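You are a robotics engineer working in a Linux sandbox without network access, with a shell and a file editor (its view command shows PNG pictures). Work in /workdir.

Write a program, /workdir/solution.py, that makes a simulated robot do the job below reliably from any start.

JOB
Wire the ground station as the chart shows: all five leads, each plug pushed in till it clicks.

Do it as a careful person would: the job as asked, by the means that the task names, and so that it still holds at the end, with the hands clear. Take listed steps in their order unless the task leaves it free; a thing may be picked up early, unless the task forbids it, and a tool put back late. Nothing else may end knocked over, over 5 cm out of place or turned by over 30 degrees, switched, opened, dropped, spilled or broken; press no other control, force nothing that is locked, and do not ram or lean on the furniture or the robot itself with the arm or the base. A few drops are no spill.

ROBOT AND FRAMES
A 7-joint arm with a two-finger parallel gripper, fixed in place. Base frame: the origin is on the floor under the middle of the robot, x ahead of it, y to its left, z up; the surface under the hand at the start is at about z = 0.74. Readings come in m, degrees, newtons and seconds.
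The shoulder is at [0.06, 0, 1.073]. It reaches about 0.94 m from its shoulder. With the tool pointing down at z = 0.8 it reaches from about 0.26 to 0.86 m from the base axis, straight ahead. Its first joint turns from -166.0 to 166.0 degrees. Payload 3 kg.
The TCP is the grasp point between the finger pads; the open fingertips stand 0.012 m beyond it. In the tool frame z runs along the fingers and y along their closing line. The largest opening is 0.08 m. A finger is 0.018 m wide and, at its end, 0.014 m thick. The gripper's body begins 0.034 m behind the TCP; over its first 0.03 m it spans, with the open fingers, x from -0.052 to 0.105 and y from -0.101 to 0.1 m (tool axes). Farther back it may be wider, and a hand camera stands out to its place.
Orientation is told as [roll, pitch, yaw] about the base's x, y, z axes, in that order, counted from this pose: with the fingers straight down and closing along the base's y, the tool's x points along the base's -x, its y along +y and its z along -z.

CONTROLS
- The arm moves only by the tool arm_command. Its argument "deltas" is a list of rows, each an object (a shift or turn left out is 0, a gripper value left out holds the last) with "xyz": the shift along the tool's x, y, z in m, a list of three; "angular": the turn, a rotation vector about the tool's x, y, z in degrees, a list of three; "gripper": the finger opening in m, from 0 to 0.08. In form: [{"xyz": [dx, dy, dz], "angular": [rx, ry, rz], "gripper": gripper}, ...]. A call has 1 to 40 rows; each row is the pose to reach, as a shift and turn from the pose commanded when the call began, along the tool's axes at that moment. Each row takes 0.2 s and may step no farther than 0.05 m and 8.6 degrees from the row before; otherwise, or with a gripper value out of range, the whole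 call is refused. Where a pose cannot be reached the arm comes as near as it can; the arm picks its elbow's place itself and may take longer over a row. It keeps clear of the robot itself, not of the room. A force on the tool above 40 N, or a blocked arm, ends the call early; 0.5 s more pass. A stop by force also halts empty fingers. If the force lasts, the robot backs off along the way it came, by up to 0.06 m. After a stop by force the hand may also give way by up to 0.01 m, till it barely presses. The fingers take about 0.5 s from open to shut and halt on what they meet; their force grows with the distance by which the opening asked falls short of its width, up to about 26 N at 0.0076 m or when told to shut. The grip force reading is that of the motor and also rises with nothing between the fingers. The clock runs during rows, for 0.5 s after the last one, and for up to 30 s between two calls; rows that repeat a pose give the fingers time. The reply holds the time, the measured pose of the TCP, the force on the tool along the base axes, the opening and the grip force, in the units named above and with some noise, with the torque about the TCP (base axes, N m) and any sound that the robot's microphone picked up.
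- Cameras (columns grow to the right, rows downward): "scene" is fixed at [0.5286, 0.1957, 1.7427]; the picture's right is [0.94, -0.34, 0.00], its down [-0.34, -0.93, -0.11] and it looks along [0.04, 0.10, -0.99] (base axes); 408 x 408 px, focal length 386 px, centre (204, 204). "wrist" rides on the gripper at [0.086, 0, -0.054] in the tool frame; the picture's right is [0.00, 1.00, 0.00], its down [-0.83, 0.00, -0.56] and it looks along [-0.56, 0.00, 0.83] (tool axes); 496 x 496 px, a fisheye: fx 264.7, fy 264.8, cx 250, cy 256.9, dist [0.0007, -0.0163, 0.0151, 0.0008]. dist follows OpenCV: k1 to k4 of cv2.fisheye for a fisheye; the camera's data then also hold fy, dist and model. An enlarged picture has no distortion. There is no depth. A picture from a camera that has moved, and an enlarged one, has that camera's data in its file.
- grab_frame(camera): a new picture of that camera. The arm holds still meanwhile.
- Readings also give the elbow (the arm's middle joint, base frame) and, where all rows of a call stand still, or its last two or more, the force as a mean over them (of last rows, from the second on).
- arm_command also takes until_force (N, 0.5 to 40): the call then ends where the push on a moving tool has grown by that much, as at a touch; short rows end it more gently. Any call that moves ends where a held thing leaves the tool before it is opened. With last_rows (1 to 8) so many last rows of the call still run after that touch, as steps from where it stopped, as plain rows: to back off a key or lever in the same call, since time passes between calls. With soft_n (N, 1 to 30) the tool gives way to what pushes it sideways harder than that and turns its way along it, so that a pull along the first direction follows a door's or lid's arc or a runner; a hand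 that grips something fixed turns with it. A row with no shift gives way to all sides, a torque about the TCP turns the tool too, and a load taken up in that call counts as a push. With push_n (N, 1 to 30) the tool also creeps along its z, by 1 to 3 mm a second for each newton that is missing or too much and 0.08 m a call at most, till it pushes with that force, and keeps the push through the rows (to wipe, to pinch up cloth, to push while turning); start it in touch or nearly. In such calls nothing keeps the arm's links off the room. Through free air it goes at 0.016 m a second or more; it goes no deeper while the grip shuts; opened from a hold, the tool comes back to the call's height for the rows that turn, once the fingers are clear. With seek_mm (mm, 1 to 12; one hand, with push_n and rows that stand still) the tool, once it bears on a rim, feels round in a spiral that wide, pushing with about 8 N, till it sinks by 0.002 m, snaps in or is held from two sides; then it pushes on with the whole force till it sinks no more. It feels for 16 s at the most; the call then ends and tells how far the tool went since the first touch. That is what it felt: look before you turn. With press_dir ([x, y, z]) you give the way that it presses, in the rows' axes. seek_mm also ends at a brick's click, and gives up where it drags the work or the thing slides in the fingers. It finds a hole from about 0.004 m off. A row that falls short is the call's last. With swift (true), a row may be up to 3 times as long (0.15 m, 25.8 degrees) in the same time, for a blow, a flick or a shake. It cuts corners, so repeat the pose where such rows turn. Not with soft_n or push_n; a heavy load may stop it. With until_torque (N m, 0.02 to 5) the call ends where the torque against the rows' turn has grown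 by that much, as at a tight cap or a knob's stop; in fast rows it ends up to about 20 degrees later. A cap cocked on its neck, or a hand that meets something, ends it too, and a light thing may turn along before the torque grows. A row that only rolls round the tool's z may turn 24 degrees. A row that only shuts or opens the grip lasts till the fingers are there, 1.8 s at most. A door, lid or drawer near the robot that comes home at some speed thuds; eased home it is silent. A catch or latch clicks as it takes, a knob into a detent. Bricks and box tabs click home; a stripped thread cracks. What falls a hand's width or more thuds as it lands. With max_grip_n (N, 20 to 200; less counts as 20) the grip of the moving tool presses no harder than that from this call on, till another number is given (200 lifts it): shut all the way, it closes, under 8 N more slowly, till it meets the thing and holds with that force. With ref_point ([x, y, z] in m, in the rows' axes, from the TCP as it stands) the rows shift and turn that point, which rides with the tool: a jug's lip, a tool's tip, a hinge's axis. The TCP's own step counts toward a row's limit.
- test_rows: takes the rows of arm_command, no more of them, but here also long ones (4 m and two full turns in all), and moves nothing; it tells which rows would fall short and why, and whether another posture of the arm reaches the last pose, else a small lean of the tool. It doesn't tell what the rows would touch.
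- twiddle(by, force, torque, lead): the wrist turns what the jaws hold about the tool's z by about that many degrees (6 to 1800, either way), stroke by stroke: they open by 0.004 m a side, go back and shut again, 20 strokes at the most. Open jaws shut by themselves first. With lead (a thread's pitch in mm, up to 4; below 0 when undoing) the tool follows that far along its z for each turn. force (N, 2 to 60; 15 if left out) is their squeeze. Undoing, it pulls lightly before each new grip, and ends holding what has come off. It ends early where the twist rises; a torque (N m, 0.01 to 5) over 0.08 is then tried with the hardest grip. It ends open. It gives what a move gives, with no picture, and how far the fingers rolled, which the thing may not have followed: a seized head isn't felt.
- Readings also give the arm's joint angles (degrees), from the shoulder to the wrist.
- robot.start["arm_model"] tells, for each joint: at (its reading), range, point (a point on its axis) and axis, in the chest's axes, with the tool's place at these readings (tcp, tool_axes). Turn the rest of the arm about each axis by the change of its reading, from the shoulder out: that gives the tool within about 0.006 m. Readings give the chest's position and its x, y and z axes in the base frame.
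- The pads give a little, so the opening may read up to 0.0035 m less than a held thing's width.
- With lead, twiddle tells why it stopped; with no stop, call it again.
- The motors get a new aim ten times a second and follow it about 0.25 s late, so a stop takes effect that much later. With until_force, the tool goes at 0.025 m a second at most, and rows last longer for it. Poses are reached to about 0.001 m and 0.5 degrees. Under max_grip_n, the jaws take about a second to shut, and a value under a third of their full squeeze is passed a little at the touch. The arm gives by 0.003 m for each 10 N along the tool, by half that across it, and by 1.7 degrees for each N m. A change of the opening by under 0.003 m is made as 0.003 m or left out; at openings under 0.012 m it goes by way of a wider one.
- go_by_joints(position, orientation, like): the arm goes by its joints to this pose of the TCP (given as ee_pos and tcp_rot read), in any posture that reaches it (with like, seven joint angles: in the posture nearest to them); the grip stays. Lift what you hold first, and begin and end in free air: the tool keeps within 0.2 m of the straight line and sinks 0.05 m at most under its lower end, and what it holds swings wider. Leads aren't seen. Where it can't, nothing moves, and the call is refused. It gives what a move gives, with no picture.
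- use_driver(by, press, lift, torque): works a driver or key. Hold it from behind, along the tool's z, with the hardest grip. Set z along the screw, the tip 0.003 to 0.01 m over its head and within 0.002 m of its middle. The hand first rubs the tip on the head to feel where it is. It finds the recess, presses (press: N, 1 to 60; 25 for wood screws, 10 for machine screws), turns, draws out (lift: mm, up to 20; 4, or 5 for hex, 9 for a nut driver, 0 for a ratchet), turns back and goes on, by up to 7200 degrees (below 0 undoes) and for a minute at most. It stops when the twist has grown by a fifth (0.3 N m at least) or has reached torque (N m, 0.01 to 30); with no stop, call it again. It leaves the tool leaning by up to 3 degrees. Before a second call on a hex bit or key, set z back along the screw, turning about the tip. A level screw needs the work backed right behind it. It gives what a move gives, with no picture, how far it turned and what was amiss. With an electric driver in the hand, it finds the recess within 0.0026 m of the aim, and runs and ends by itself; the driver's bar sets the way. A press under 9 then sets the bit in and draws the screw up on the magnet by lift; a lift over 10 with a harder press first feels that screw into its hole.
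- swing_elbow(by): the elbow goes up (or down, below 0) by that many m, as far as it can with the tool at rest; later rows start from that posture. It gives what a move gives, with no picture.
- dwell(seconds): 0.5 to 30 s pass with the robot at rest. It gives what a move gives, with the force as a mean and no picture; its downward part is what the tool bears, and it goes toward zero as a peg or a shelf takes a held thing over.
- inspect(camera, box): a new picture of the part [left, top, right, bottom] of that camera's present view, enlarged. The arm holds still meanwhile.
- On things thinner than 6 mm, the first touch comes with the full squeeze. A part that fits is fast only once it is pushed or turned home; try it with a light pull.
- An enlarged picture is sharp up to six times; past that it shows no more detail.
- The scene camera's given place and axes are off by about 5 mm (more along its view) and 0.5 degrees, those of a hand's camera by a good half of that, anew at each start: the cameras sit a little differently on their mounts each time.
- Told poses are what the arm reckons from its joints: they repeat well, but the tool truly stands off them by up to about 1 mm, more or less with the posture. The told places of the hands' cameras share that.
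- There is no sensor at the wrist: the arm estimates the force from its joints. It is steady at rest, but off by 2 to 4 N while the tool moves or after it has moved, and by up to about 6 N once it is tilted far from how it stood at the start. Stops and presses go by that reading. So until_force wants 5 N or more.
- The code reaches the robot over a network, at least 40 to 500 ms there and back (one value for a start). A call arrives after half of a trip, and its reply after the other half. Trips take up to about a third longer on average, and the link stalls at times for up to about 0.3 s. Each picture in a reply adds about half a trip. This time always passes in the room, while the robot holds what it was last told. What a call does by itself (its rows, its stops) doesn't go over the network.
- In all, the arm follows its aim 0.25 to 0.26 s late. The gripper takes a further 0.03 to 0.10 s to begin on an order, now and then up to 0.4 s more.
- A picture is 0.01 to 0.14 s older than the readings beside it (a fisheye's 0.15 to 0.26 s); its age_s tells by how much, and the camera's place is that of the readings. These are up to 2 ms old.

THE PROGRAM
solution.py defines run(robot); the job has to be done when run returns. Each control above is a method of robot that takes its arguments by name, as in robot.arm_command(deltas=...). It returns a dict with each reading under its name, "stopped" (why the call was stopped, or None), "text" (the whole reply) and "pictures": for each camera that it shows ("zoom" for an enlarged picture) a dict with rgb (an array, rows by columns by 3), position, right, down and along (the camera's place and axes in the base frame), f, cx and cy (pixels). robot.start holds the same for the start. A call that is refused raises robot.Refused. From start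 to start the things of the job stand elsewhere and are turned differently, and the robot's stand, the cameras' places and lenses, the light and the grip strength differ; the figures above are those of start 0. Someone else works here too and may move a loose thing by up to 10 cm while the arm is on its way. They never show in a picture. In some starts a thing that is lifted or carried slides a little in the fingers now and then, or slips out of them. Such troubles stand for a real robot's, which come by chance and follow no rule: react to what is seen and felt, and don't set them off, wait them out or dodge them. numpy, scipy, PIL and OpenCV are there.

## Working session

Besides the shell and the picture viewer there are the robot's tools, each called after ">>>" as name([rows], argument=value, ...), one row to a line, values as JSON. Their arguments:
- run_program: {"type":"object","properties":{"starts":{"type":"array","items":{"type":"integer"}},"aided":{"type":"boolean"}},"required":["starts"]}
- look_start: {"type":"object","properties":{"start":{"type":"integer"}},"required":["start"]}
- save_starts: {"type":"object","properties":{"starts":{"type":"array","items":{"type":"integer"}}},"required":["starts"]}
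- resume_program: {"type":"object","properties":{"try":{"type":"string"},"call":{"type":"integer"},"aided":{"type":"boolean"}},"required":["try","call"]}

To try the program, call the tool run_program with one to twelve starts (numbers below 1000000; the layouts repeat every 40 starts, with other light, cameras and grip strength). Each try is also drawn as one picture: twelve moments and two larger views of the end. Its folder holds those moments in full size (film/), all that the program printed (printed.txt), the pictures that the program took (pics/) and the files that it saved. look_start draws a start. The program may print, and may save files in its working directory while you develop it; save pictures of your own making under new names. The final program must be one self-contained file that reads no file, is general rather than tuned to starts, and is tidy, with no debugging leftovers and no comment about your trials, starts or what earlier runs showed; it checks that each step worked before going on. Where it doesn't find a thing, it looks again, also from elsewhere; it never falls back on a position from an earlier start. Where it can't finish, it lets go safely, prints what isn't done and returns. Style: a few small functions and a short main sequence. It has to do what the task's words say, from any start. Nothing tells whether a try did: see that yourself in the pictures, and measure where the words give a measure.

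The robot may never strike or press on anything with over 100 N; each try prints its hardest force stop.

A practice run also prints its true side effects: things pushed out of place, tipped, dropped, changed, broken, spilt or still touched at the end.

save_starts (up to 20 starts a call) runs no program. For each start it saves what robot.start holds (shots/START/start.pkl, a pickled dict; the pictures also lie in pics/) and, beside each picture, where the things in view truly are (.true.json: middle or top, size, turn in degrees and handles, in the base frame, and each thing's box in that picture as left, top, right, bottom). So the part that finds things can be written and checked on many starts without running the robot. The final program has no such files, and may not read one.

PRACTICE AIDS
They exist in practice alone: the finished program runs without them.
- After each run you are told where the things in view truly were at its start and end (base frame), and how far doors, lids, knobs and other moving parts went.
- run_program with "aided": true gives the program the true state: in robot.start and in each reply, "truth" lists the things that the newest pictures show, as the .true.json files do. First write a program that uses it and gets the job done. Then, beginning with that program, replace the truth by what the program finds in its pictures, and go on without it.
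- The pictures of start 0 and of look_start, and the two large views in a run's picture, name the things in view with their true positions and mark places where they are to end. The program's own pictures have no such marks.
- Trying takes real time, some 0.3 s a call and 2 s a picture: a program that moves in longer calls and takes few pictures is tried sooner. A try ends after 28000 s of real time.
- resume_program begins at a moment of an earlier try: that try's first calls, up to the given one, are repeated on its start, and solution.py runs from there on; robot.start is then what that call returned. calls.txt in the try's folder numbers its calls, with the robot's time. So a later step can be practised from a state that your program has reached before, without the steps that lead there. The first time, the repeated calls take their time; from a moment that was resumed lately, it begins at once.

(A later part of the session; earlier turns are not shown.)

>>> run_program(starts=[189,190,193,194,195,197,198,199,200,219,227,231])

```text
start 189: the program ran to its end; ended at 908 s after 554 calls; force stops 0; side effects: none; picture: runs/050_start189/film.png
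truly, at the start (base frame, m): yellow lead middle [0.316, 0.477, 0.744]; yellow lead plug middle [0.354, 0.567, 0.745], turned -34.0 degrees; yellow lead plug middle [0.365, 0.558, 0.745], turned -19.0 degrees; red lead middle [0.37, 0.466, 0.742]; red lead plug middle [0.47, 0.534, 0.745], turned -69.0 degrees; red lead plug middle [0.482, 0.486, 0.745], turned -62.0 degrees; white lead middle [0.498, 0.365, 0.742]; white lead plug middle [0.532, 0.461, 0.744], turned -33.0 degrees; white lead plug middle [0.572, 0.434, 0.744], turned -33.0 degrees; blue lead middle [0.537, 0.298, 0.742]; blue lead plug middle [0.607, 0.392, 0.745], turned -48.0 degrees; blue lead plug middle [0.638, 0.357, 0.745], turned -48.0 degrees; black lead middle [0.632, 0.246, 0.742]; black lead plug middle [0.676, 0.334, 0.745], turned -40.0 degrees; black lead plug middle [0.712, 0.303, 0.745], turned -40.0 degrees
truly, at the end (base frame, m): yellow lead middle [0.383, 0.552, 0.759]; yellow lead plug middle [0.415, 0.652, 0.776], turned -45.0 degrees; yellow lead plug middle [0.485, 0.582, 0.776], turned -45.0 degrees; red lead middle [0.441, 0.476, 0.757]; red lead plug middle [0.445, 0.617, 0.776], turned -45.0 degrees; red lead plug middle [0.586, 0.477, 0.776], turned -45.0 degrees; white lead middle [0.503, 0.431, 0.761]; white lead plug middle [0.517, 0.547, 0.776], turned -43.0 degrees; white lead plug middle [0.619, 0.445, 0.776], turned -45.0 degrees; blue lead middle [0.549, 0.369, 0.758]; blue lead plug middle [0.548, 0.514, 0.776], turned -45.0 degrees; blue lead plug middle [0.694, 0.368, 0.776], turned -45.0 degrees; black lead middle [0.627, 0.306, 0.762]; black lead plug middle [0.651, 0.412, 0.776], turned -45.0 degrees; black lead plug middle [0.731, 0.332, 0.775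], turned -45.0 degrees; lithium cell middle [0.955, 0.085, 0.779], turned 135.0 degrees
10 of 10 plugs have clicked home.

start 190: the program ran to its end; ended at 1153 s after 683 calls; force stops 0; side effects: none; picture: runs/050_start190/film.png
truly, at the start (base frame, m): yellow lead middle [0.257, 0.412, 0.742]; yellow lead plug middle [0.303, 0.5, 0.745], turned -42.0 degrees; yellow lead plug middle [0.339, 0.468, 0.745], turned -42.0 degrees; red lead middle [0.353, 0.407, 0.743]; red lead plug middle [0.379, 0.521, 0.745], turned -24.0 degrees; red lead plug middle [0.422, 0.503, 0.745], turned -25.0 degrees; white lead middle [0.38, 0.402, 0.743]; white lead plug middle [0.455, 0.469, 0.745], turned -61.0 degrees; white lead plug middle [0.478, 0.429, 0.744], turned -61.0 degrees; blue lead middle [0.504, 0.219, 0.743]; blue lead plug middle [0.502, 0.336, 0.745], turned -12.0 degrees; blue lead plug middle [0.549, 0.327, 0.745], turned -10.0 degrees; black lead middle [0.503, 0.188, 0.745]; black lead plug middle [0.554, 0.273, 0.746], turned -45.0 degrees; black lead plug middle [0.596, 0.226, 0.745], turned -56.0 degrees
truly, at the end (base frame, m): yellow lead middle [0.312, 0.551, 0.759]; yellow lead plug middle [0.344, 0.652, 0.776], turned -45.0 degrees; yellow lead plug middle [0.415, 0.582, 0.776], turned -45.0 degrees; red lead middle [0.371, 0.474, 0.758]; red lead plug middle [0.374, 0.617, 0.776], turned -45.0 degrees; red lead plug middle [0.515, 0.477, 0.775], turned -45.0 degrees; white lead middle [0.434, 0.43, 0.759]; white lead plug middle [0.446, 0.548, 0.775], turned -44.0 degrees; white lead plug middle [0.548, 0.445, 0.776], turned -45.0 degrees; blue lead middle [0.476, 0.376, 0.758]; blue lead plug middle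 [0.477, 0.514, 0.776], turned -44.0 degrees; blue lead plug middle [0.623, 0.368, 0.775], turned -45.0 degrees; black lead middle [0.573, 0.346, 0.789]; black lead plug middle [0.58, 0.412, 0.776], turned -45.0 degrees; black lead plug middle [0.66, 0.332, 0.776], turned -44.0 degrees; lithium cell middle [0.884, 0.085, 0.779], turned 135.0 degrees
10 of 10 plugs have clicked home.

start 193: the program ran to its end; ended at 882 s after 582 calls; force stops 0; side effects: none; picture: runs/050_start193/film.png
truly, at the start (base frame, m): yellow lead middle [0.351, 0.412, 0.744]; yellow lead plug middle [0.395, 0.491, 0.747], turned 160.0 degrees; yellow lead plug middle [0.422, 0.48, 0.745], turned 126.0 degrees; red lead middle [0.465, 0.372, 0.742]; red lead plug middle [0.522, 0.474, 0.745], turned -45.0 degrees; red lead plug middle [0.562, 0.442, 0.745], turned -43.0 degrees; white lead middle [0.395, 0.351, 0.746]; white lead plug middle [0.495, 0.363, 0.748], turned -94.0 degrees; white lead plug middle [0.492, 0.339, 0.746], turned -84.0 degrees; blue lead middle [0.581, 0.237, 0.742]; blue lead plug middle [0.649, 0.332, 0.745], turned -47.0 degrees; blue lead plug middle [0.682, 0.297, 0.745], turned -47.0 degrees; black lead middle [0.626, 0.123, 0.742]; black lead plug middle [0.656, 0.216, 0.745], turned -31.0 degrees; black lead plug middle [0.697, 0.191, 0.745], turned -31.0 degrees
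truly, at the end (base frame, m): yellow lead middle [0.457, 0.479, 0.762]; yellow lead plug middle [0.556, 0.511, 0.776], turned 135.0 degrees; yellow lead plug middle [0.485, 0.581, 0.776], turned 135.0 degrees; red lead middle [0.512, 0.404, 0.758]; red lead plug middle [0.516, 0.547, 0.776], turned -45.0 degrees; red lead plug middle [0.656, 0.406, 0.776], turned -45.0 degrees; white lead middle [0.573, 0.36, 0.764]; white lead plug middle [0.588, 0.477, 0.776], turned -44.0 degrees; white lead plug middle [0.69, 0.374, 0.776], turned -45.0 degrees; blue lead middle [0.62, 0.299, 0.757]; blue lead plug middle [0.619, 0.443, 0.776], turned -44.0 degrees; blue lead plug middle [0.764, 0.298, 0.776], turned -45.0 degrees; black lead middle [0.698, 0.235, 0.762]; black lead plug middle [0.721, 0.341, 0.775], turned -46.0 degrees; black lead plug middle [0.801, 0.261, 0.776], turned -45.0 degrees; wiring chart middle [0.835, 0.547, 0.888], turned -42.0 degrees
10 of 10 plugs have clicked home.

start 194: the program ran to its end; ended at 2418 s after 1791 calls; force stops 1, the hardest at 40 N; side effects: none; picture: runs/050_start194/film.png
truly, at the start (base frame, m): yellow lead middle [0.266, 0.518, 0.742]; yellow lead plug middle [0.323, 0.6, 0.745], turned -49.0 degrees; yellow lead plug middle [0.355, 0.564, 0.745], turned -49.0 degrees; red lead middle [0.333, 0.414, 0.744]; red lead plug middle [0.373, 0.526, 0.745], turned -27.0 degrees; red lead plug middle [0.405, 0.502, 0.745], turned -30.0 degrees; white lead middle [0.361, 0.372, 0.742]; white lead plug middle [0.44, 0.447, 0.744], turned -55.0 degrees; white lead plug middle [0.45, 0.397, 0.744], turned -53.0 degrees; blue lead middle [0.488, 0.285, 0.742]; blue lead plug middle [0.557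, 0.377, 0.745], turned -42.0 degrees; blue lead plug middle [0.592, 0.344, 0.745], turned -42.0 degrees; black lead middle [0.481, 0.192, 0.742]; black lead plug middle [0.528, 0.278, 0.745], turned -42.0 degrees; black lead plug middle [0.563, 0.245, 0.745], turned -42.0 degrees
truly, at the end (base frame, m): yellow lead middle [0.313, 0.551, 0.759]; yellow lead plug middle [0.344, 0.652, 0.776], turned -45.0 degrees; yellow lead plug middle [0.415, 0.582, 0.776], turned -45.0 degrees; red lead middle [0.369, 0.476, 0.758]; red lead plug middle [0.375, 0.617, 0.776], turned -42.0 degrees; red lead plug middle [0.514, 0.477, 0.776], turned -48.0 degrees; white lead middle [0.389, 0.393, 0.752]; white lead plug middle [0.29, 0.438, 0.747], turned -27.0 degrees; white lead plug middle [0.544, 0.446, 0.775], turned -56.0 degrees; blue lead middle [0.475, 0.374, 0.757]; blue lead plug middle [0.477, 0.514, 0.776], turned -44.0 degrees; blue lead plug middle [0.623, 0.368, 0.776], turned -45.0 degrees; black lead middle [0.556, 0.307, 0.762]; black lead plug middle [0.58, 0.412, 0.776], turned -45.0 degrees; black lead plug middle [0.66, 0.332, 0.776], turned -45.0 degrees; lithium cell middle [0.884, 0.085, 0.779], turned 135.0 degrees
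Not done: the white lead is not plugged into recorder 5 V IN.
9 of 10 plugs have clicked home.

start 195: the program ran to its end; ended at 763 s after 442 calls; force stops 0; side effects: none; picture: runs/050_start195/film.png
truly, at the start (base frame, m): yellow lead middle [0.319, 0.563, 0.742]; yellow lead plug middle [0.372, 0.647, 0.745], turned -46.0 degrees; yellow lead plug middle [0.405, 0.612, 0.745], turned -46.0 degrees; red lead middle [0.367, 0.47, 0.742]; red lead plug middle [0.431, 0.568, 0.745], turned -45.0 degrees; red lead plug middle [0.465, 0.534, 0.745], turned -45.0 degrees; white lead middle [0.404, 0.412, 0.742]; white lead plug middle [0.466, 0.493, 0.744], turned -51.0 degrees; white lead plug middle [0.496, 0.455, 0.744], turned -51.0 degrees; blue lead middle [0.418, 0.343, 0.742]; blue lead plug middle [0.515, 0.408, 0.745], turned -68.0 degrees; blue lead plug middle [0.533, 0.364, 0.745], turned -68.0 degrees; black lead middle [0.516, 0.224, 0.742]; black lead plug middle [0.557, 0.313, 0.745], turned -39.0 degrees; black lead plug middle [0.595, 0.283, 0.745], turned -39.0 degrees
truly, at the end (base frame, m): yellow lead middle [0.348, 0.587, 0.759]; yellow lead plug middle [0.379, 0.688, 0.776], turned -45.0 degrees; yellow lead plug middle [0.45, 0.617, 0.776], turned -45.0 degrees; red lead middle [0.404, 0.514, 0.758]; red lead plug middle [0.409, 0.653, 0.776], turned -45.0 degrees; red lead plug middle [0.55, 0.512, 0.776], turned -45.0 degrees; white lead middle [0.466, 0.468, 0.759]; white lead plug middle [0.481, 0.583, 0.776], turned -45.0 degrees; white lead plug middle [0.583, 0.48, 0.776], turned -45.0 degrees; blue lead middle [0.514, 0.405, 0.759]; blue lead plug middle [0.513, 0.55, 0.776], turned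 -45.0 degrees; blue lead plug middle [0.658, 0.404, 0.776], turned -45.0 degrees; black lead middle [0.592, 0.342, 0.759]; black lead plug middle [0.615, 0.447, 0.776], turned -45.0 degrees; black lead plug middle [0.695, 0.367, 0.775], turned -45.0 degrees; lithium cell middle [0.919, 0.12, 0.779], turned 135.0 degrees
10 of 10 plugs have clicked home.

start 197: the program ran to its end; ended at 772 s after 534 calls; force stops 0; side effects: none; picture: runs/050_start197/film.png
truly, at the start (base frame, m): yellow lead middle [0.272, 0.527, 0.742]; yellow lead plug middle [0.346, 0.594, 0.745], turned -62.0 degrees; yellow lead plug middle [0.368, 0.551, 0.745], turned -62.0 degrees; red lead middle [0.4, 0.386, 0.744]; red lead plug middle [0.43, 0.506, 0.745], turned -21.0 degrees; red lead plug middle [0.469, 0.474, 0.745], turned -21.0 degrees; white lead middle [0.419, 0.382, 0.744]; white lead plug middle [0.503, 0.439, 0.745], turned -70.0 degrees; white lead plug middle [0.519, 0.393, 0.744], turned -68.0 degrees; blue lead middle [0.503, 0.341, 0.745]; blue lead plug middle [0.581, 0.425, 0.745], turned -54.0 degrees; blue lead plug middle [0.609, 0.386, 0.745], turned -54.0 degrees; black lead middle [0.508, 0.258, 0.742]; black lead plug middle [0.565, 0.337, 0.745], turned -50.0 degrees; black lead plug middle [0.596, 0.301, 0.745], turned -50.0 degrees
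truly, at the end (base frame, m): yellow lead middle [0.383, 0.552, 0.759]; yellow lead plug middle [0.415, 0.652, 0.776], turned -45.0 degrees; yellow lead plug middle [0.485, 0.582, 0.776], turned -45.0 degrees; red lead middle [0.442, 0.474, 0.759]; red lead plug middle [0.445, 0.617, 0.776], turned -45.0 degrees; red lead plug middle [0.586, 0.477, 0.776], turned -45.0 degrees; white lead middle [0.503, 0.432, 0.759]; white lead plug middle [0.517, 0.548, 0.776], turned -45.0 degrees; white lead plug middle [0.619, 0.445, 0.776], turned -45.0 degrees; blue lead middle [0.556, 0.363, 0.758]; blue lead plug middle [0.548, 0.514, 0.775], turned -45.0 degrees; blue lead plug middle [0.694, 0.368, 0.776], turned -45.0 degrees; black lead middle [0.628, 0.307, 0.759]; black lead plug middle [0.651, 0.412, 0.776], turned -45.0 degrees; black lead plug middle [0.731, 0.332, 0.775], turned -45.0 degrees; wiring chart middle [0.73, 0.691, 0.888], turned -46.0 degrees
10 of 10 plugs have clicked home.

start 198: the program ran to its end; ended at 703 s after 464 calls; force stops 0; side effects: none; picture: runs/050_start198/film.png
truly, at the start (base frame, m): yellow lead middle [0.198, 0.521, 0.742]; yellow lead plug middle [0.267, 0.592, 0.745], turned -58.0 degrees; yellow lead plug middle [0.293, 0.551, 0.745], turned -58.0 degrees; red lead middle [0.267, 0.394, 0.742]; red lead plug middle [0.32, 0.499, 0.745], turned -38.0 degrees; red lead plug middle [0.357, 0.469, 0.745], turned -38.0 degrees; white lead middle [0.332, 0.35, 0.742]; white lead plug middle [0.385, 0.437, 0.744], turned -45.0 degrees; white lead plug middle [0.419, 0.403, 0.744], turned -45.0 degrees; blue lead middle [0.471, 0.25, 0.742]; blue lead plug middle [0.537, 0.347, 0.745],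 turned -46.0 degrees; blue lead plug middle [0.571, 0.312, 0.745], turned -46.0 degrees; black lead middle [0.512, 0.182, 0.742]; black lead plug middle [0.572, 0.26, 0.745], turned -51.0 degrees; black lead plug middle [0.602, 0.223, 0.745], turned -51.0 degrees
truly, at the end (base frame, m): yellow lead middle [0.276, 0.517, 0.759]; yellow lead plug middle [0.309, 0.617, 0.776], turned -45.0 degrees; yellow lead plug middle [0.379, 0.546, 0.776], turned -45.0 degrees; red lead middle [0.336, 0.439, 0.758]; red lead plug middle [0.339, 0.582, 0.776], turned -45.0 degrees; red lead plug middle [0.48, 0.441, 0.776], turned -45.0 degrees; white lead middle [0.399, 0.395, 0.759]; white lead plug middle [0.411, 0.512, 0.776], turned -44.0 degrees; white lead plug middle [0.513, 0.409, 0.776], turned -45.0 degrees; blue lead middle [0.445, 0.331, 0.757]; blue lead plug middle [0.442, 0.477, 0.775], turned -41.0 degrees; blue lead plug middle [0.587, 0.333, 0.776], turned -45.0 degrees; black lead middle [0.519, 0.273, 0.762]; black lead plug middle [0.544, 0.376, 0.776], turned -45.0 degrees; black lead plug middle [0.624, 0.296, 0.776], turned -45.0 degrees; lithium cell middle [0.849, 0.049, 0.779], turned 135.0 degrees
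10 of 10 plugs have clicked home.

start 199: the program ran to its end; ended at 960 s after 548 calls; force stops 1, the hardest at 40 N; side effects: none; picture: runs/050_start199/film.png
truly, at the start (base frame, m): yellow lead middle [0.372, 0.417, 0.747]; yellow lead plug middle [0.339, 0.521, 0.745], turned -8.0 degrees; yellow lead plug middle [0.474, 0.483, 0.747], turned -48.0 degrees; red lead middle [0.336, 0.433, 0.744]; red lead plug middle [0.448, 0.456, 0.745], turned -90.0 degrees; red lead plug middle [0.454, 0.423, 0.745], turned -83.0 degrees; white lead middle [0.487, 0.278, 0.742]; white lead plug middle [0.501, 0.378, 0.744], turned -19.0 degrees; white lead plug middle [0.545, 0.363, 0.744], turned -26.0 degrees; blue lead middle [0.531, 0.221, 0.743]; blue lead plug middle [0.614, 0.308, 0.745], turned -57.0 degrees; blue lead plug middle [0.635, 0.264, 0.745], turned -50.0 degrees; black lead middle [0.47, 0.175, 0.745]; black lead plug middle [0.495, 0.267, 0.746], turned -31.0 degrees; black lead plug middle [0.541, 0.246, 0.745], turned -33.0 degrees
truly, at the end (base frame, m): yellow lead middle [0.381, 0.483, 0.761]; yellow lead plug middle [0.415, 0.582, 0.776], turned -45.0 degrees; yellow lead plug middle [0.485, 0.511, 0.776], turned -44.0 degrees; red lead middle [0.442, 0.403, 0.759]; red lead plug middle [0.445, 0.547, 0.776], turned -45.0 degrees; red lead plug middle [0.586, 0.406, 0.776], turned -45.0 degrees; white lead middle [0.5, 0.362, 0.758]; white lead plug middle [0.517, 0.477, 0.776], turned -45.0 degrees; white lead plug middle [0.617, 0.374, 0.775], turned -49.0 degrees; blue lead middle [0.55, 0.298, 0.757]; blue lead plug middle [0.548, 0.443, 0.776], turned -45.0 degrees; blue lead plug middle [0.694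, 0.298, 0.776], turned -45.0 degrees; black lead middle [0.627, 0.236, 0.762]; black lead plug middle [0.651, 0.341, 0.776], turned -45.0 degrees; black lead plug middle [0.731, 0.261, 0.776], turned -45.0 degrees; lithium cell middle [0.955, 0.014, 0.779], turned 135.0 degrees
10 of 10 plugs have clicked home.

start 200: the program ran to its end; ended at 712 s after 492 calls; force stops 0; side effects: none; picture: runs/050_start200/film.png
truly, at the start (base frame, m): yellow lead middle [0.363, 0.388, 0.742]; yellow lead plug middle [0.383, 0.485, 0.745], turned -25.0 degrees; yellow lead plug middle [0.426, 0.465, 0.745], turned -25.0 degrees; red lead middle [0.412, 0.339, 0.742]; red lead plug middle [0.488, 0.431, 0.745], turned -51.0 degrees; red lead plug middle [0.514, 0.392, 0.745], turned -52.0 degrees; white lead middle [0.477, 0.303, 0.742]; white lead plug middle [0.551, 0.374, 0.744], turned -59.0 degrees; white lead plug middle [0.573, 0.331, 0.744], turned -61.0 degrees; blue lead middle [0.577, 0.18, 0.742]; blue lead plug middle [0.63, 0.285, 0.745], turned -38.0 degrees; blue lead plug middle [0.667, 0.255, 0.745], turned -38.0 degrees; black lead middle [0.644, 0.098, 0.742]; black lead plug middle [0.64, 0.195, 0.745], turned -11.0 degrees; black lead plug middle [0.687, 0.186, 0.745], turned -11.0 degrees
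truly, at the end (base frame, m): yellow lead middle [0.419, 0.445, 0.759]; yellow lead plug middle [0.45, 0.546, 0.776], turned -45.0 degrees; yellow lead plug middle [0.521, 0.475, 0.776], turned -45.0 degrees; red lead middle [0.477, 0.368, 0.759]; red lead plug middle [0.48, 0.511, 0.776], turned -45.0 degrees; red lead plug middle [0.621, 0.371, 0.776], turned -45.0 degrees; white lead middle [0.54, 0.325, 0.759]; white lead plug middle [0.552, 0.442, 0.776], turned -45.0 degrees; white lead plug middle [0.654, 0.339, 0.776], turned -45.0 degrees; blue lead middle [0.583, 0.264, 0.76]; blue lead plug middle [0.583, 0.408, 0.776], turned -45.0 degrees; blue lead plug middle [0.728, 0.262, 0.777], turned -47.0 degrees; black lead middle [0.663, 0.201, 0.759]; black lead plug middle [0.686, 0.306, 0.776], turned -45.0 degrees; black lead plug middle [0.766, 0.226, 0.776], turned -45.0 degrees; wiring chart middle [0.789, 0.58, 0.888], turned -36.0 degrees
10 of 10 plugs have clicked home.

start 219: the program ran to its end; ended at 708 s after 474 calls; force stops 0; side effects: none; picture: runs/050_start219/film.png
truly, at the start (base frame, m): yellow lead middle [0.191, 0.521, 0.742]; yellow lead plug middle [0.25, 0.601, 0.745], turned -50.0 degrees; yellow lead plug middle [0.281, 0.564, 0.745], turned -50.0 degrees; red lead middle [0.275, 0.515, 0.742]; red lead plug middle [0.341, 0.613, 0.745], turned -46.0 degrees; red lead plug middle [0.375, 0.578, 0.745], turned -46.0 degrees; white lead middle [0.356, 0.445, 0.742]; white lead plug middle [0.421, 0.523, 0.744], turned -53.0 degrees; white lead plug middle [0.45, 0.485, 0.744], turned -53.0 degrees; blue lead middle [0.377, 0.366, 0.742]; blue lead plug middle [0.476, 0.429, 0.745], turned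 -69.0 degrees; blue lead plug middle [0.492, 0.384, 0.745], turned -69.0 degrees; black lead middle [0.535, 0.236, 0.742]; black lead plug middle [0.556, 0.332, 0.745], turned -26.0 degrees; black lead plug middle [0.599, 0.311, 0.745], turned -26.0 degrees
truly, at the end (base frame, m): yellow lead middle [0.277, 0.587, 0.759]; yellow lead plug middle [0.309, 0.688, 0.776], turned -45.0 degrees; yellow lead plug middle [0.379, 0.617, 0.776], turned -45.0 degrees; red lead middle [0.336, 0.509, 0.757]; red lead plug middle [0.339, 0.653, 0.775], turned -45.0 degrees; red lead plug middle [0.479, 0.512, 0.775], turned -45.0 degrees; white lead middle [0.398, 0.466, 0.757]; white lead plug middle [0.411, 0.583, 0.775], turned -44.0 degrees; white lead plug middle [0.513, 0.48, 0.776], turned -45.0 degrees; blue lead middle [0.442, 0.405, 0.757]; blue lead plug middle [0.442, 0.55, 0.776], turned -45.0 degrees; blue lead plug middle [0.587, 0.403, 0.775], turned -45.0 degrees; black lead middle [0.52, 0.343, 0.76]; black lead plug middle [0.544, 0.447, 0.775], turned -45.0 degrees; black lead plug middle [0.624, 0.367, 0.775], turned -45.0 degrees; wiring chart middle [0.662, 0.736, 0.888], turned -51.0 degrees
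10 of 10 plugs have clicked home.

start 227: the program ran to its end; ended at 1920 s after 1272 calls; force stops 2, the hardest at 42 N; side effects: none; picture: runs/050_start227/film.png
truly, at the start (base frame, m): yellow lead middle [0.395, 0.391, 0.742]; yellow lead plug middle [0.414, 0.489, 0.745], turned -25.0 degrees; yellow lead plug middle [0.457, 0.469, 0.745], turned -25.0 degrees; red lead middle [0.418, 0.419, 0.746]; red lead plug middle [0.525, 0.465, 0.745], turned -79.0 degrees; red lead plug middle [0.533, 0.418, 0.745], turned -80.0 degrees; white lead middle [0.543, 0.308, 0.742]; white lead plug middle [0.601, 0.393, 0.744], turned -47.0 degrees; white lead plug middle [0.633, 0.357, 0.744], turned -47.0 degrees; blue lead middle [0.618, 0.224, 0.743]; blue lead plug middle [0.664, 0.332, 0.745], turned -35.0 degrees; blue lead plug middle [0.703, 0.304, 0.746], turned -37.0 degrees; black lead middle [0.664, 0.203, 0.744]; black lead plug middle [0.741, 0.264, 0.745], turned -65.0 degrees; black lead plug middle [0.761, 0.221, 0.745], turned -65.0 degrees
truly, at the end (base frame, m): yellow lead middle [0.454, 0.481, 0.759]; yellow lead plug middle [0.485, 0.582, 0.776], turned -45.0 degrees; yellow lead plug middle [0.556, 0.511, 0.776], turned -45.0 degrees; red lead middle [0.512, 0.403, 0.759]; red lead plug middle [0.516, 0.547, 0.776], turned -45.0 degrees; red lead plug middle [0.656, 0.406, 0.776], turned -45.0 degrees; white lead middle [0.573, 0.361, 0.759]; white lead plug middle [0.587, 0.477, 0.776], turned -45.0 degrees; white lead plug middle [0.69, 0.374, 0.776], turned -45.0 degrees; blue lead middle [0.64, 0.289, 0.758]; blue lead plug middle [0.618, 0.443, 0.774], turned -44.0 degrees; blue lead plug middle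 [0.764, 0.298, 0.776], turned -45.0 degrees; black lead middle [0.7, 0.236, 0.762]; black lead plug middle [0.721, 0.341, 0.777], turned -43.0 degrees; black lead plug middle [0.801, 0.261, 0.776], turned -45.0 degrees; lithium cell middle [1.025, 0.014, 0.779], turned 135.0 degrees
10 of 10 plugs have clicked home.

start 231: the program ran to its end; ended at 1528 s after 1002 calls; force stops 0; side effects: none; picture: runs/050_start231/film.png
truly, at the start (base frame, m): yellow lead middle [0.26, 0.454, 0.747]; yellow lead plug middle [0.292, 0.547, 0.745], turned -31.0 degrees; yellow lead plug middle [0.31, 0.535, 0.745], turned -16.0 degrees; red lead middle [0.315, 0.456, 0.744]; red lead plug middle [0.389, 0.535, 0.745], turned -61.0 degrees; red lead plug middle [0.426, 0.51, 0.745], turned -56.0 degrees; white lead middle [0.285, 0.408, 0.743]; white lead plug middle [0.354, 0.481, 0.744], turned -59.0 degrees; white lead plug middle [0.383, 0.443, 0.744], turned -59.0 degrees; blue lead middle [0.428, 0.274, 0.742]; blue lead plug middle [0.488, 0.375, 0.745], turned -42.0 degrees; blue lead plug middle [0.523, 0.342, 0.745], turned -42.0 degrees; black lead middle [0.565, 0.235, 0.742]; black lead plug middle [0.597, 0.327, 0.745], turned -33.0 degrees; black lead plug middle [0.638, 0.301, 0.745], turned -33.0 degrees
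truly, at the end (base frame, m): yellow lead middle [0.314, 0.552, 0.769]; yellow lead plug middle [0.343, 0.651, 0.776], turned -44.0 degrees; yellow lead plug middle [0.414, 0.573, 0.766], turned -20.0 degrees; red lead middle [0.375, 0.507, 0.767]; red lead plug middle [0.374, 0.618, 0.776], turned -46.0 degrees; red lead plug middle [0.513, 0.477, 0.776], turned -49.0 degrees; white lead middle [0.421, 0.472, 0.764]; white lead plug middle [0.442, 0.549, 0.776], turned -58.0 degrees; white lead plug middle [0.548, 0.445, 0.776], turned -46.0 degrees; blue lead middle [0.478, 0.37, 0.759]; blue lead plug middle [0.477, 0.514, 0.776], turned -45.0 degrees; blue lead plug middle [0.623, 0.368, 0.776], turned -45.0 degrees; black lead middle [0.557, 0.307, 0.759]; black lead plug middle [0.58, 0.412, 0.776], turned -45.0 degrees; lithium cell middle [0.884, 0.085, 0.779], turned 135.0 degrees; lithium cell middle [0.918, 0.119, 0.779], turned 135.0 degrees
Not done: the yellow lead is not plugged into recorder VIDEO IN.
9 of 10 plugs have clicked home.
```

View /workdir/runs/050_start194/film.png

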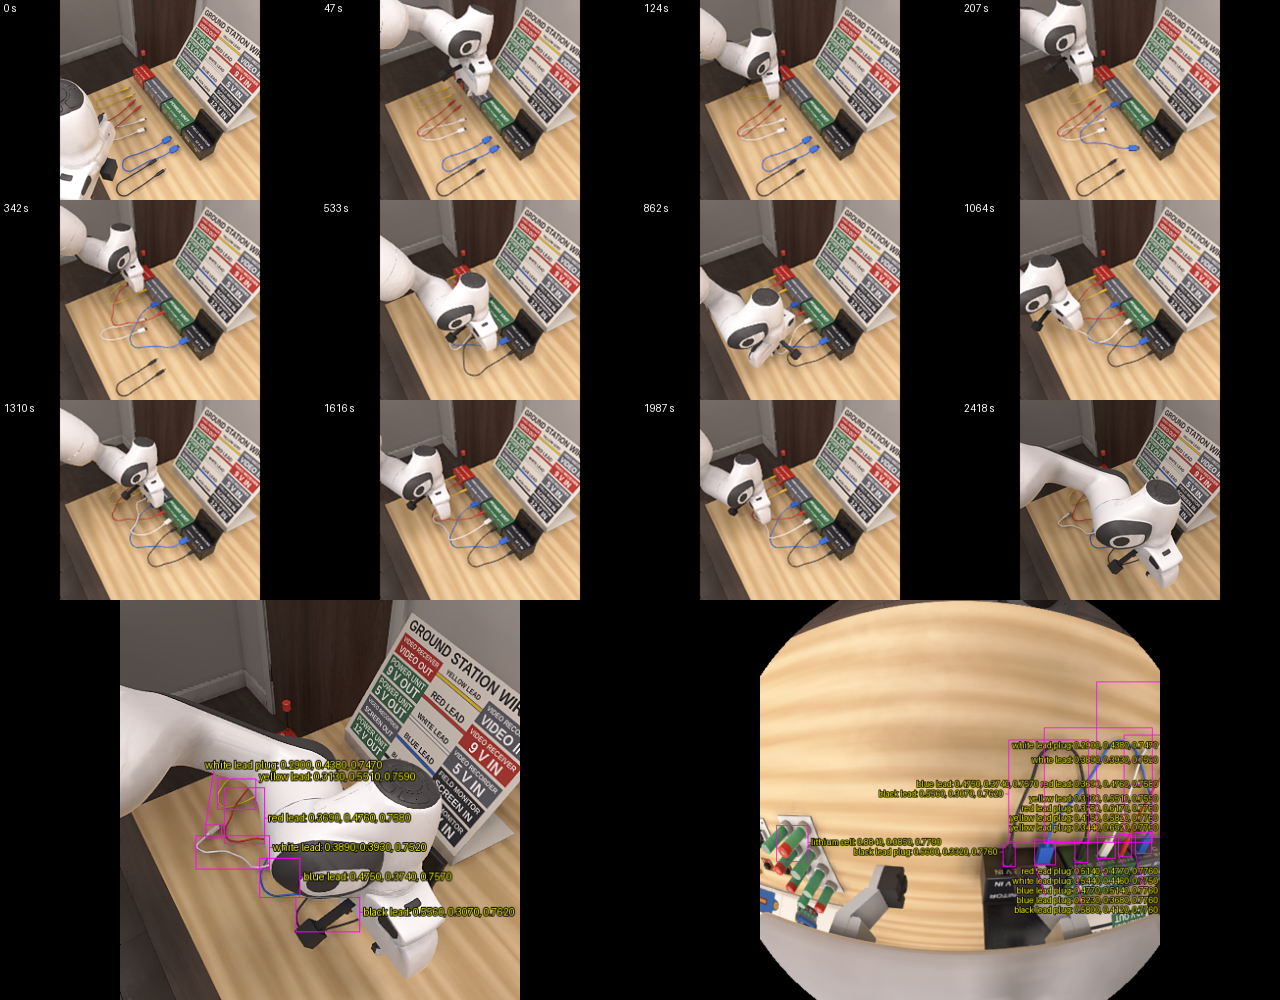

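View /workdir/runs/050_start231/film.png

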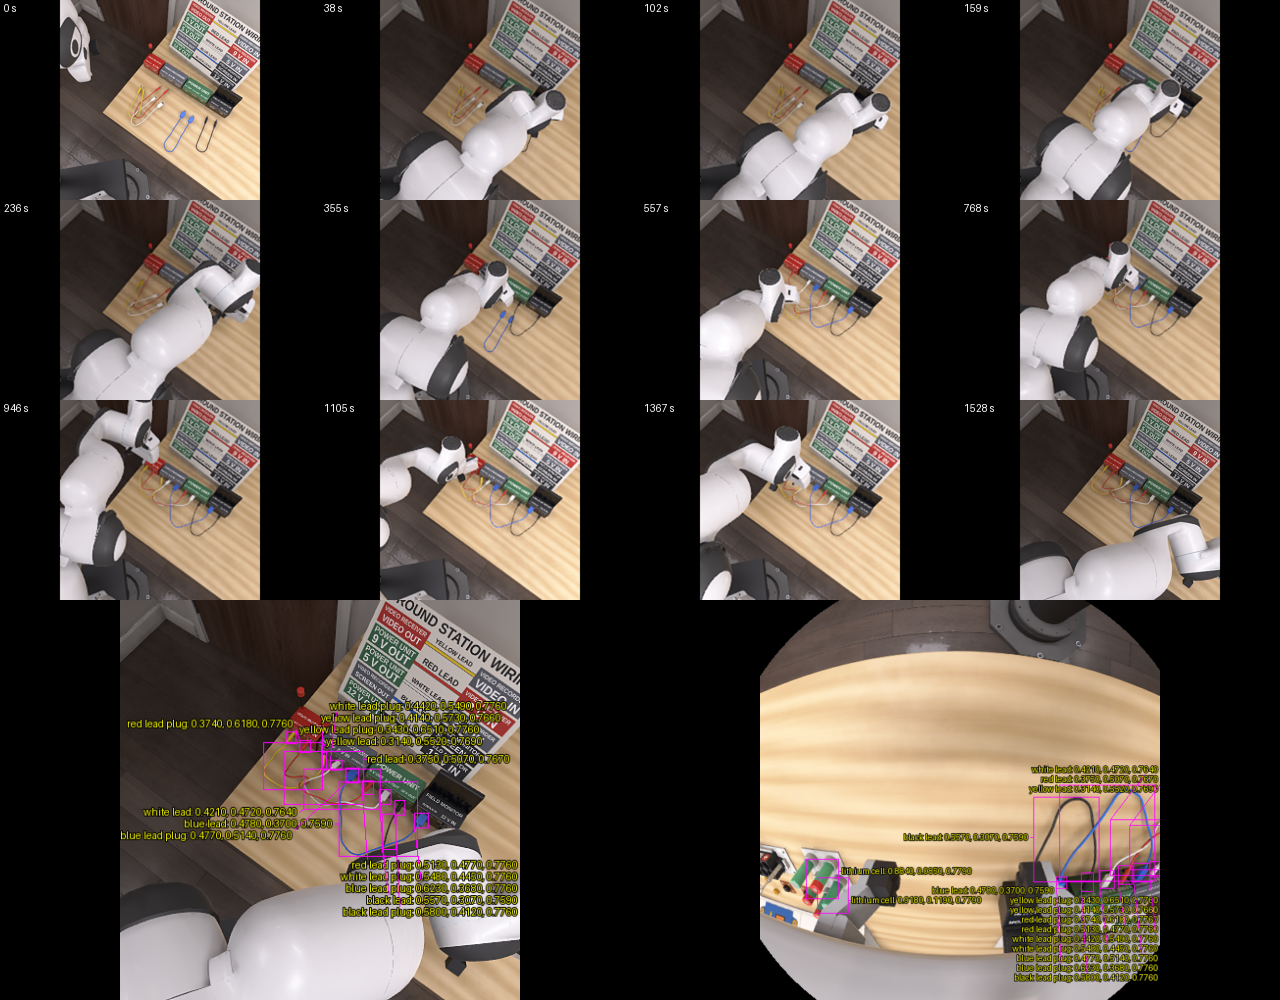

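```bash
cd /workdir && ls runs/050_start194 && ls runs/050_start194/pics | wc -l && head -30 runs/050_start194/calls.txt && cat b.sh build.sh && ls src tmp/*.py && cat src/dbg.py src/dbg2.py src/verbose.py
```

```text
calls.txt
film
film.png
pics
printed.txt
solution.py
886
1 8.3 s arm_command
2 8.4 s grab_frame
3 10.9 s arm_command
4 12.5 s arm_command
5 12.6 s inspect
6 14.3 s arm_command
7 14.4 s inspect
8 15.7 s arm_command
9 17.7 s arm_command
10 17.8 s inspect
11 20.2 s arm_command
12 20.3 s inspect
13 23.0 s arm_command
14 23.1 s inspect
15 25.9 s arm_command
16 25.9 s inspect
17 28.7 s arm_command
18 28.8 s inspect
19 31.5 s arm_command
20 31.6 s inspect
21 34.3 s arm_command
22 34.4 s inspect
23 36.9 s arm_command
24 37.0 s inspect
25 39.9 s arm_command
26 40.0 s inspect
27 42.3 s arm_command
28 42.4 s inspect
29 44.0 s arm_command
30 44.1 s inspect
#!/bin/bash
cd /workdir; ./build.sh a_head b_arm c_station d_survey e_leads f_plan g_act dbg dbg2 ${1:-quiet}
#!/bin/bash
cd /workdir/src; cat "${@/%/.py}" > ../solution.py; cd ..; python3 -c "import solution"
tmp/ba0.py
tmp/ba1.py
tmp/base.py
tmp/cal.py
tmp/cal2.py
tmp/cal3.py
tmp/cal4.py
tmp/col.py
tmp/col2.py
tmp/det.py
tmp/e1.py
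tmp/e10.py
tmp/e11.py
tmp/e12.py
tmp/e13.py
tmp/e14.py
tmp/e15.py
tmp/e2.py
tmp/e3.py
tmp/e4.py
tmp/e5.py
tmp/e6.py
tmp/e7.py
tmp/e8.py
tmp/e9.py
tmp/ed.py
tmp/h1.py
tmp/held.py
tmp/mid.py
tmp/mid2.py
tmp/mkres.py
tmp/ref.py
tmp/rv.py
tmp/t1.py
tmp/t10.py
tmp/t11.py
tmp/t12.py
tmp/t13.py
tmp/t2.py
tmp/t3.py
tmp/t4.py
tmp/t5.py
tmp/t6.py
tmp/t7.py
tmp/t8.py
tmp/t9.py
tmp/t_a.py
tmp/t_bac.py
tmp/t_ch.py
tmp/t_dir.py
tmp/t_fl.py
tmp/t_flip.py
tmp/t_flip2.py
tmp/t_h2.py
tmp/t_h3.py
tmp/t_h4.py
tmp/t_k1.py
tmp/t_k2.py
tmp/t_k3.py
tmp/t_k4.py
tmp/t_k5.py
tmp/t_k6.py
tmp/t_k7.py
tmp/t_o.py
tmp/t_o2.py
tmp/t_o3.py
tmp/t_p.py
tmp/t_pr.py
tmp/t_re.py
tmp/t_s.py
tmp/t_v.py
tmp/vis.py

src:
a_head.py
aided1.py
b_arm.py
c_station.py
collect.py
d_survey.py
dbg.py
dbg2.py
e_leads.py
f_plan.py
g_act.py
p1.py
probe.py
quiet.py
res.py
t3.py
t4.py
test2.py
verbose.py
xflat.py

# ---- development only
import pickle, time
LOG=[]; _look=Arm.look; _send=Arm.send; _adjust=adjust; _sight=sight_sockets
def _truth(arm,T):
    out=[]
    for t in T or []:
        if 'plug' in t['name']:
            yaw=np.degrees(np.arctan2(arm.frame[1,0],arm.frame[0,0]))
            out.append(dict(colour=t['name'].split()[0],c=apply(np.linalg.inv(arm.frame),t['centre']),heading=(t['yaw']-yaw+180)%360-180,tilt=t['tilt'],size=t['size']))
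    return out
class Spy:
    def __init__(s,robot): s._r=robot; s.start=robot.start; s.Refused=robot.Refused; s.n=0; s.truth=None; s.arm=None
    def __getattr__(s,name):
        def call(**kw):
            r=getattr(s._r,name)(**kw); s.n+=1
            if r.get('pictures'): s.truth=r.get('truth')
            return r
        return call
def look(arm,points):
    import sys
    v=_look(arm,points)
    LOG.append(dict(n=arm.robot.n,tag=sys._getframe(1).f_code.co_name,frame=arm.frame.copy(),mount=arm.mount.copy(),tool=arm.measured,gap=arm.gap,truth=_truth(arm,arm.robot.truth),note=dict(NOTE)))
    return v
NOTE={}
Arm.look=look
HEARD=[]
def send(arm,path,grip=None,**o):
    ok=_send(arm,path,grip,**o)
    for l in arm.reading['text'].splitlines():
        if l.startswith('heard') and l!='heard: snap': ROUND.append('<%s@%d>'%(l[7:],arm.robot.n))
    st=arm.reading['stopped']
    if st and 'as much as was asked' not in st: print('   !! call',arm.robot.n,st[:150],arm.reading['wrist_force'])
    elif 'out of reach' in arm.reading['text']: print('   !! reach',arm.robot.n,[l for l in arm.reading['text'].splitlines() if 'out of reach' in l][0][44:])
    elif ok and np.linalg.norm(arm.measured[:3,3]-path[-1][:3,3])>0.009: print('   !! short',arm.robot.n,arm.measured[:3,3]-path[-1][:3,3])
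    return ok
Arm.send=send
def adjust(arm,s):
    e=_adjust(arm,s); NOTE['cal']=(len(s),e); SIGHT[:]=[(p,t,{k:v for k,v in pic.items() if k!='rgb'},px) for p,t,pic,px in s]; return e
SIGHT=[]
def dump():
    pickle.dump(LOG,open('log.pkl','wb')); pickle.dump(SIGHT,open('sight.pkl','wb'))
np.set_printoptions(suppress=True,precision=4,legacy='1.25')

# ---- development only
ROUND=[]; SCENES=[]
def report(**k): ROUND.append(' '.join('%s %.2f'%(a[:3],b) if abs(b)<1.2 else '%s %.1f'%(a[:3],b) for a,b in k.items()))
def _wrap(name,after):
    f=globals()[name]
    def g(*a,**k):
        r=f(*a,**k); after(r,*a); return r
    globals()[name]=g
def _scene(r,views,bare):
    NOTE['round']=NOTE.get('round',-1)+1; SCENES.append(dict(points=r.points.astype(np.float32),colours=r.colours,plugs=[(p.colour,tuple(p.kind),p.pose,p.score) for p in r.plugs],outs=list(r.outs.values()),n=LOG[-1]['n']))
_wrap('make_out',_scene)
def _choose(r,arm,scene,tried):
    g,s=r
    if g is None: print('   nothing to take; plugs',[(p.colour,(p.pose[:3,3]*1e3).round(),round(p.score,2)) for p in scene.plugs]); return
    p=g.plug; d=apply(np.linalg.inv(p.pose),g.tool[:3,3])*1e3; e=(g.entry-g.tool)[:3,3]*1e3
    SCENES[-1]['grasp']=(g.tool,g.entry,g.opening)
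    ROUND.append('%d %s (%d,%d,%.0f) h%d s%.2f c%.1f%s'%(SOCKETS.index(s),p.colour[:3],*p.pose[:3,3]*1e3,yaw_of(p.pose),p.score,g.cost,' CABLE' if g.by_cable else '')+(' p%d'%round(pitch_of(p.pose)) if abs(pitch_of(p.pose))>3 else '')+' a%d'%round(d[1])+(' m%d'%round(heading_of(g.tool)-yaw_of(p.pose)) if abs(heading_of(g.tool)-yaw_of(p.pose))>1 else '')+(' l%d'%round(lean_of(g.tool)) if lean_of(g.tool)>1 else '')+(' z%.0f'%(g.tool[2,3]*1e3) if g.tool[2,3]>0.015 else '')+(' e(%d,%d,%d)'%tuple(e) if e.any() else ''))
_wrap('choose',_choose)
_wrap('take',lambda r,arm,g: ROUND.append('| dz %.1f F%.0f gap %.1f%s |'%((arm.measured-g.tool)[2,3]*1e3,arm.reading['wrist_force'][2],(arm.gap-(CABLE if g.by_cable else g.plug.kind.width))*1e3,'' if r else ' MISS')))
_wrap('parking',lambda r,arm,sc,p,t,n,d: ROUND.append('park (%d,%d)'%tuple(apply(r@np.linalg.inv(t),p.pose[:3,3])[:2]*1e3)))
def _done(r,arm,*a):
    LINES.append(('r%d n%d '%(NOTE['round'],SCENES[-1]['n'])+' '.join(ROUND)+(' OK' if r else ' --'),r and not any(x[0]=='<' for x in ROUND) and sum(x.startswith('dep') for x in ROUND)<=1 and sum(x.startswith('pus') for x in ROUND)==1)); ROUND.clear()
    if VERBOSE or not LINES[-1][1]: print(LINES[-1][0])
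LINES=[]
_wrap('plug_in',_done); _wrap('push_again',lambda r,arm,s,anew:(ROUND.insert(0,('AGAIN' if anew else 'PRESS')+' %d out %.1f'%(SOCKETS.index(s),SCENES[-1]['outs'][SOCKETS.index(s)]*1e3)),_done(r,arm)))
_run=run
def run(robot):
    robot=Spy(robot); t0=time.time()
    try: _run(robot)
    finally:
        dump(); pickle.dump(SCENES,open('scenes.pkl','wb')); open('lines.txt','w').write('\n'.join(l for l,_ in LINES))
        print('rounds',len(LINES),'cal %d %.2f'%(NOTE['cal'][0],NOTE['cal'][1]*1e3),'outs',np.round(np.array(SCENES[-1]['outs'])*1e3,1).tolist() if SCENES else '','real',round(time.time()-t0))

_check=held_alone
def held_alone(arm,plug):
    NOTE['plug']=(plug.colour,tuple(plug.kind),plug.pose); r=_check(arm,plug); LOG[-1]['tag']='check_hold'; return r
VERBOSE=True
```

```bash
cd /workdir && ls runs/050_start194/pics | head -8; ls runs/050_start194/pics | tail -4; cat runs/050_start194/pics/$(ls runs/050_start194/pics | grep json | sed -n 30p); echo; ls runs/050_start231/pics | wc -l; cat tmp/t_o3.py; cat tmp/mkres.py; cat src/res.py; cat tmp/base.py
```

```text
000_scene.json
000_scene.png
000_wrist.json
000_wrist.png
003_wrist.json
003_wrist.png
006_zoom.json
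006_zoom.png
988_zoom.json
988_zoom.png
991_zoom.json
991_zoom.png
{"position": [0.3207, 0.4896, 0.8471], "right": [-0.7076, 0.7066, 0.0065], "down": [0.5804, 0.5759, 0.5757], "along": [0.4031, 0.4112, -0.8176], "f": 956.7, "cx": 260.5, "cy": -76.4, "age_s": 0.168}
562
from rv import *
import sys
montage([overview(sys.argv[1],int(k),(660,300)) for k in sys.argv[2:]],'tmp/m.png',3)
# usage: mkres.py RUN NROUNDS -> src/res.py, a harness that goes on from a resumed moment
from rv import *
d=rundir(sys.argv[1]); L=runlog(d); S=[Sighting(*s) for s in pickle.load(open(d+'/sight.pkl','rb'))]
class A:
    frame=L[-1]['frame']
    def calibrate(s,f,m,t): s.frame,s.mount,s.tip=f,m,t
a=A(); adjust(a,S)
open('src/res.py','w').write('''

def find_station(arm):
    arm.calibrate(np.array(%r),np.array(%r),np.array(%r)); NOTE['cal']=(0,0)
    arm.move(at_height(arm.command,0.15)); return True
ROUNDS=%d
_run0=_run
def _run(robot):
    robot.start=dict(robot.dwell(seconds=0.5),pictures=robot.grab_frame(camera='wrist')['pictures']); _run0(robot)
_home=still_home
def still_home(scene,clicked,renewed,heard):
    if NOTE['round']==0:
        clicked=[s for s in SOCKETS if scene.outs[s]<np.inf]; heard+=['snap']*len(clicked)
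    return _home(scene,clicked,renewed,heard)
'''%(a.frame.tolist(),a.mount.tolist(),a.tip.tolist(),int(sys.argv[2])))


def find_station(arm):
    arm.calibrate(np.array([[0.0005581850294587576, 0.9999998442146868, 2.7397608625242187e-07, 0.8141995816821076], [-0.9999997238747357, 0.0005581850966970836, -0.000490591327353112, 0.11725365010573016], [-0.0004905914038555565, -1.352760899174868e-10, 0.9999998796600301, 0.7389408408265632], [0.0, 0.0, 0.0, 1.0]]),np.array([[0.9999949345923699, -0.0028379560881630927, 0.0014411088937361914, -0.00035493427330803294], [0.0028360359570321404, 0.9999950903954142, 0.0013326984346925502, 0.00019109253919530718], [-0.0014448839580977792, -0.001328604647391096, 0.9999980735581637, -0.005609377878255191], [0.0, 0.0, 0.0, 1.0]]),np.array([[1.0, 0.0, 0.0, -0.0001000004663671836], [0.0, 1.0, 0.0, -0.0013088435347781008], [0.0, 0.0, 1.0, 0.000656425751282261], [0.0, 0.0, 0.0, 1.0]])); NOTE['cal']=(0,0)
    arm.move(at_height(arm.command,0.15)); return True
ROUNDS=1
_run0=_run
def _run(robot):
    robot.start=dict(robot.dwell(seconds=0.5),pictures=robot.grab_frame(camera='wrist')['pictures']); _run0(robot)
_home=still_home
def still_home(scene,clicked,renewed,heard):
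    if NOTE['round']==0:
        clicked=[s for s in SOCKETS if scene.outs[s]<np.inf]; heard+=['snap']*len(clicked)
    return _home(scene,clicked,renewed,heard)
from dev import *
g=lib('a_head','b_arm','c_station'); globals().update({k:v for k,v in g.items() if k not in('project',)})
for s in range(40):
    T=truth(s)
    if s==0: print([t['name'] for t in T])
    st=start(s)
    views=[View(p) for p in st['pictures'].values()]
    sc,fr=find_boxes(views,(0.2,0),0.95,0.008,range(-180,180,4))
    F=np.linalg.inv(fr)
    P=[(t['name'][:3],apply(F,t['centre'])) for t in T if 'plug' in t['name']]
    print(s,'%.2f'%sc,'base',(F[:2,3]*1e3).round(),'yaw %d'%np.degrees(np.arctan2(fr[1,0],fr[0,0])),'min dist %.2f'%min(np.hypot(*(p[:2]-F[:2,3])) for n,p in P),'x %d..%d y %d..%d'%(min(p[0] for n,p in P)*1e3,max(p[0] for n,p in P)*1e3,min(p[1] for n,p in P)*1e3,max(p[1] for n,p in P)*1e3))
```

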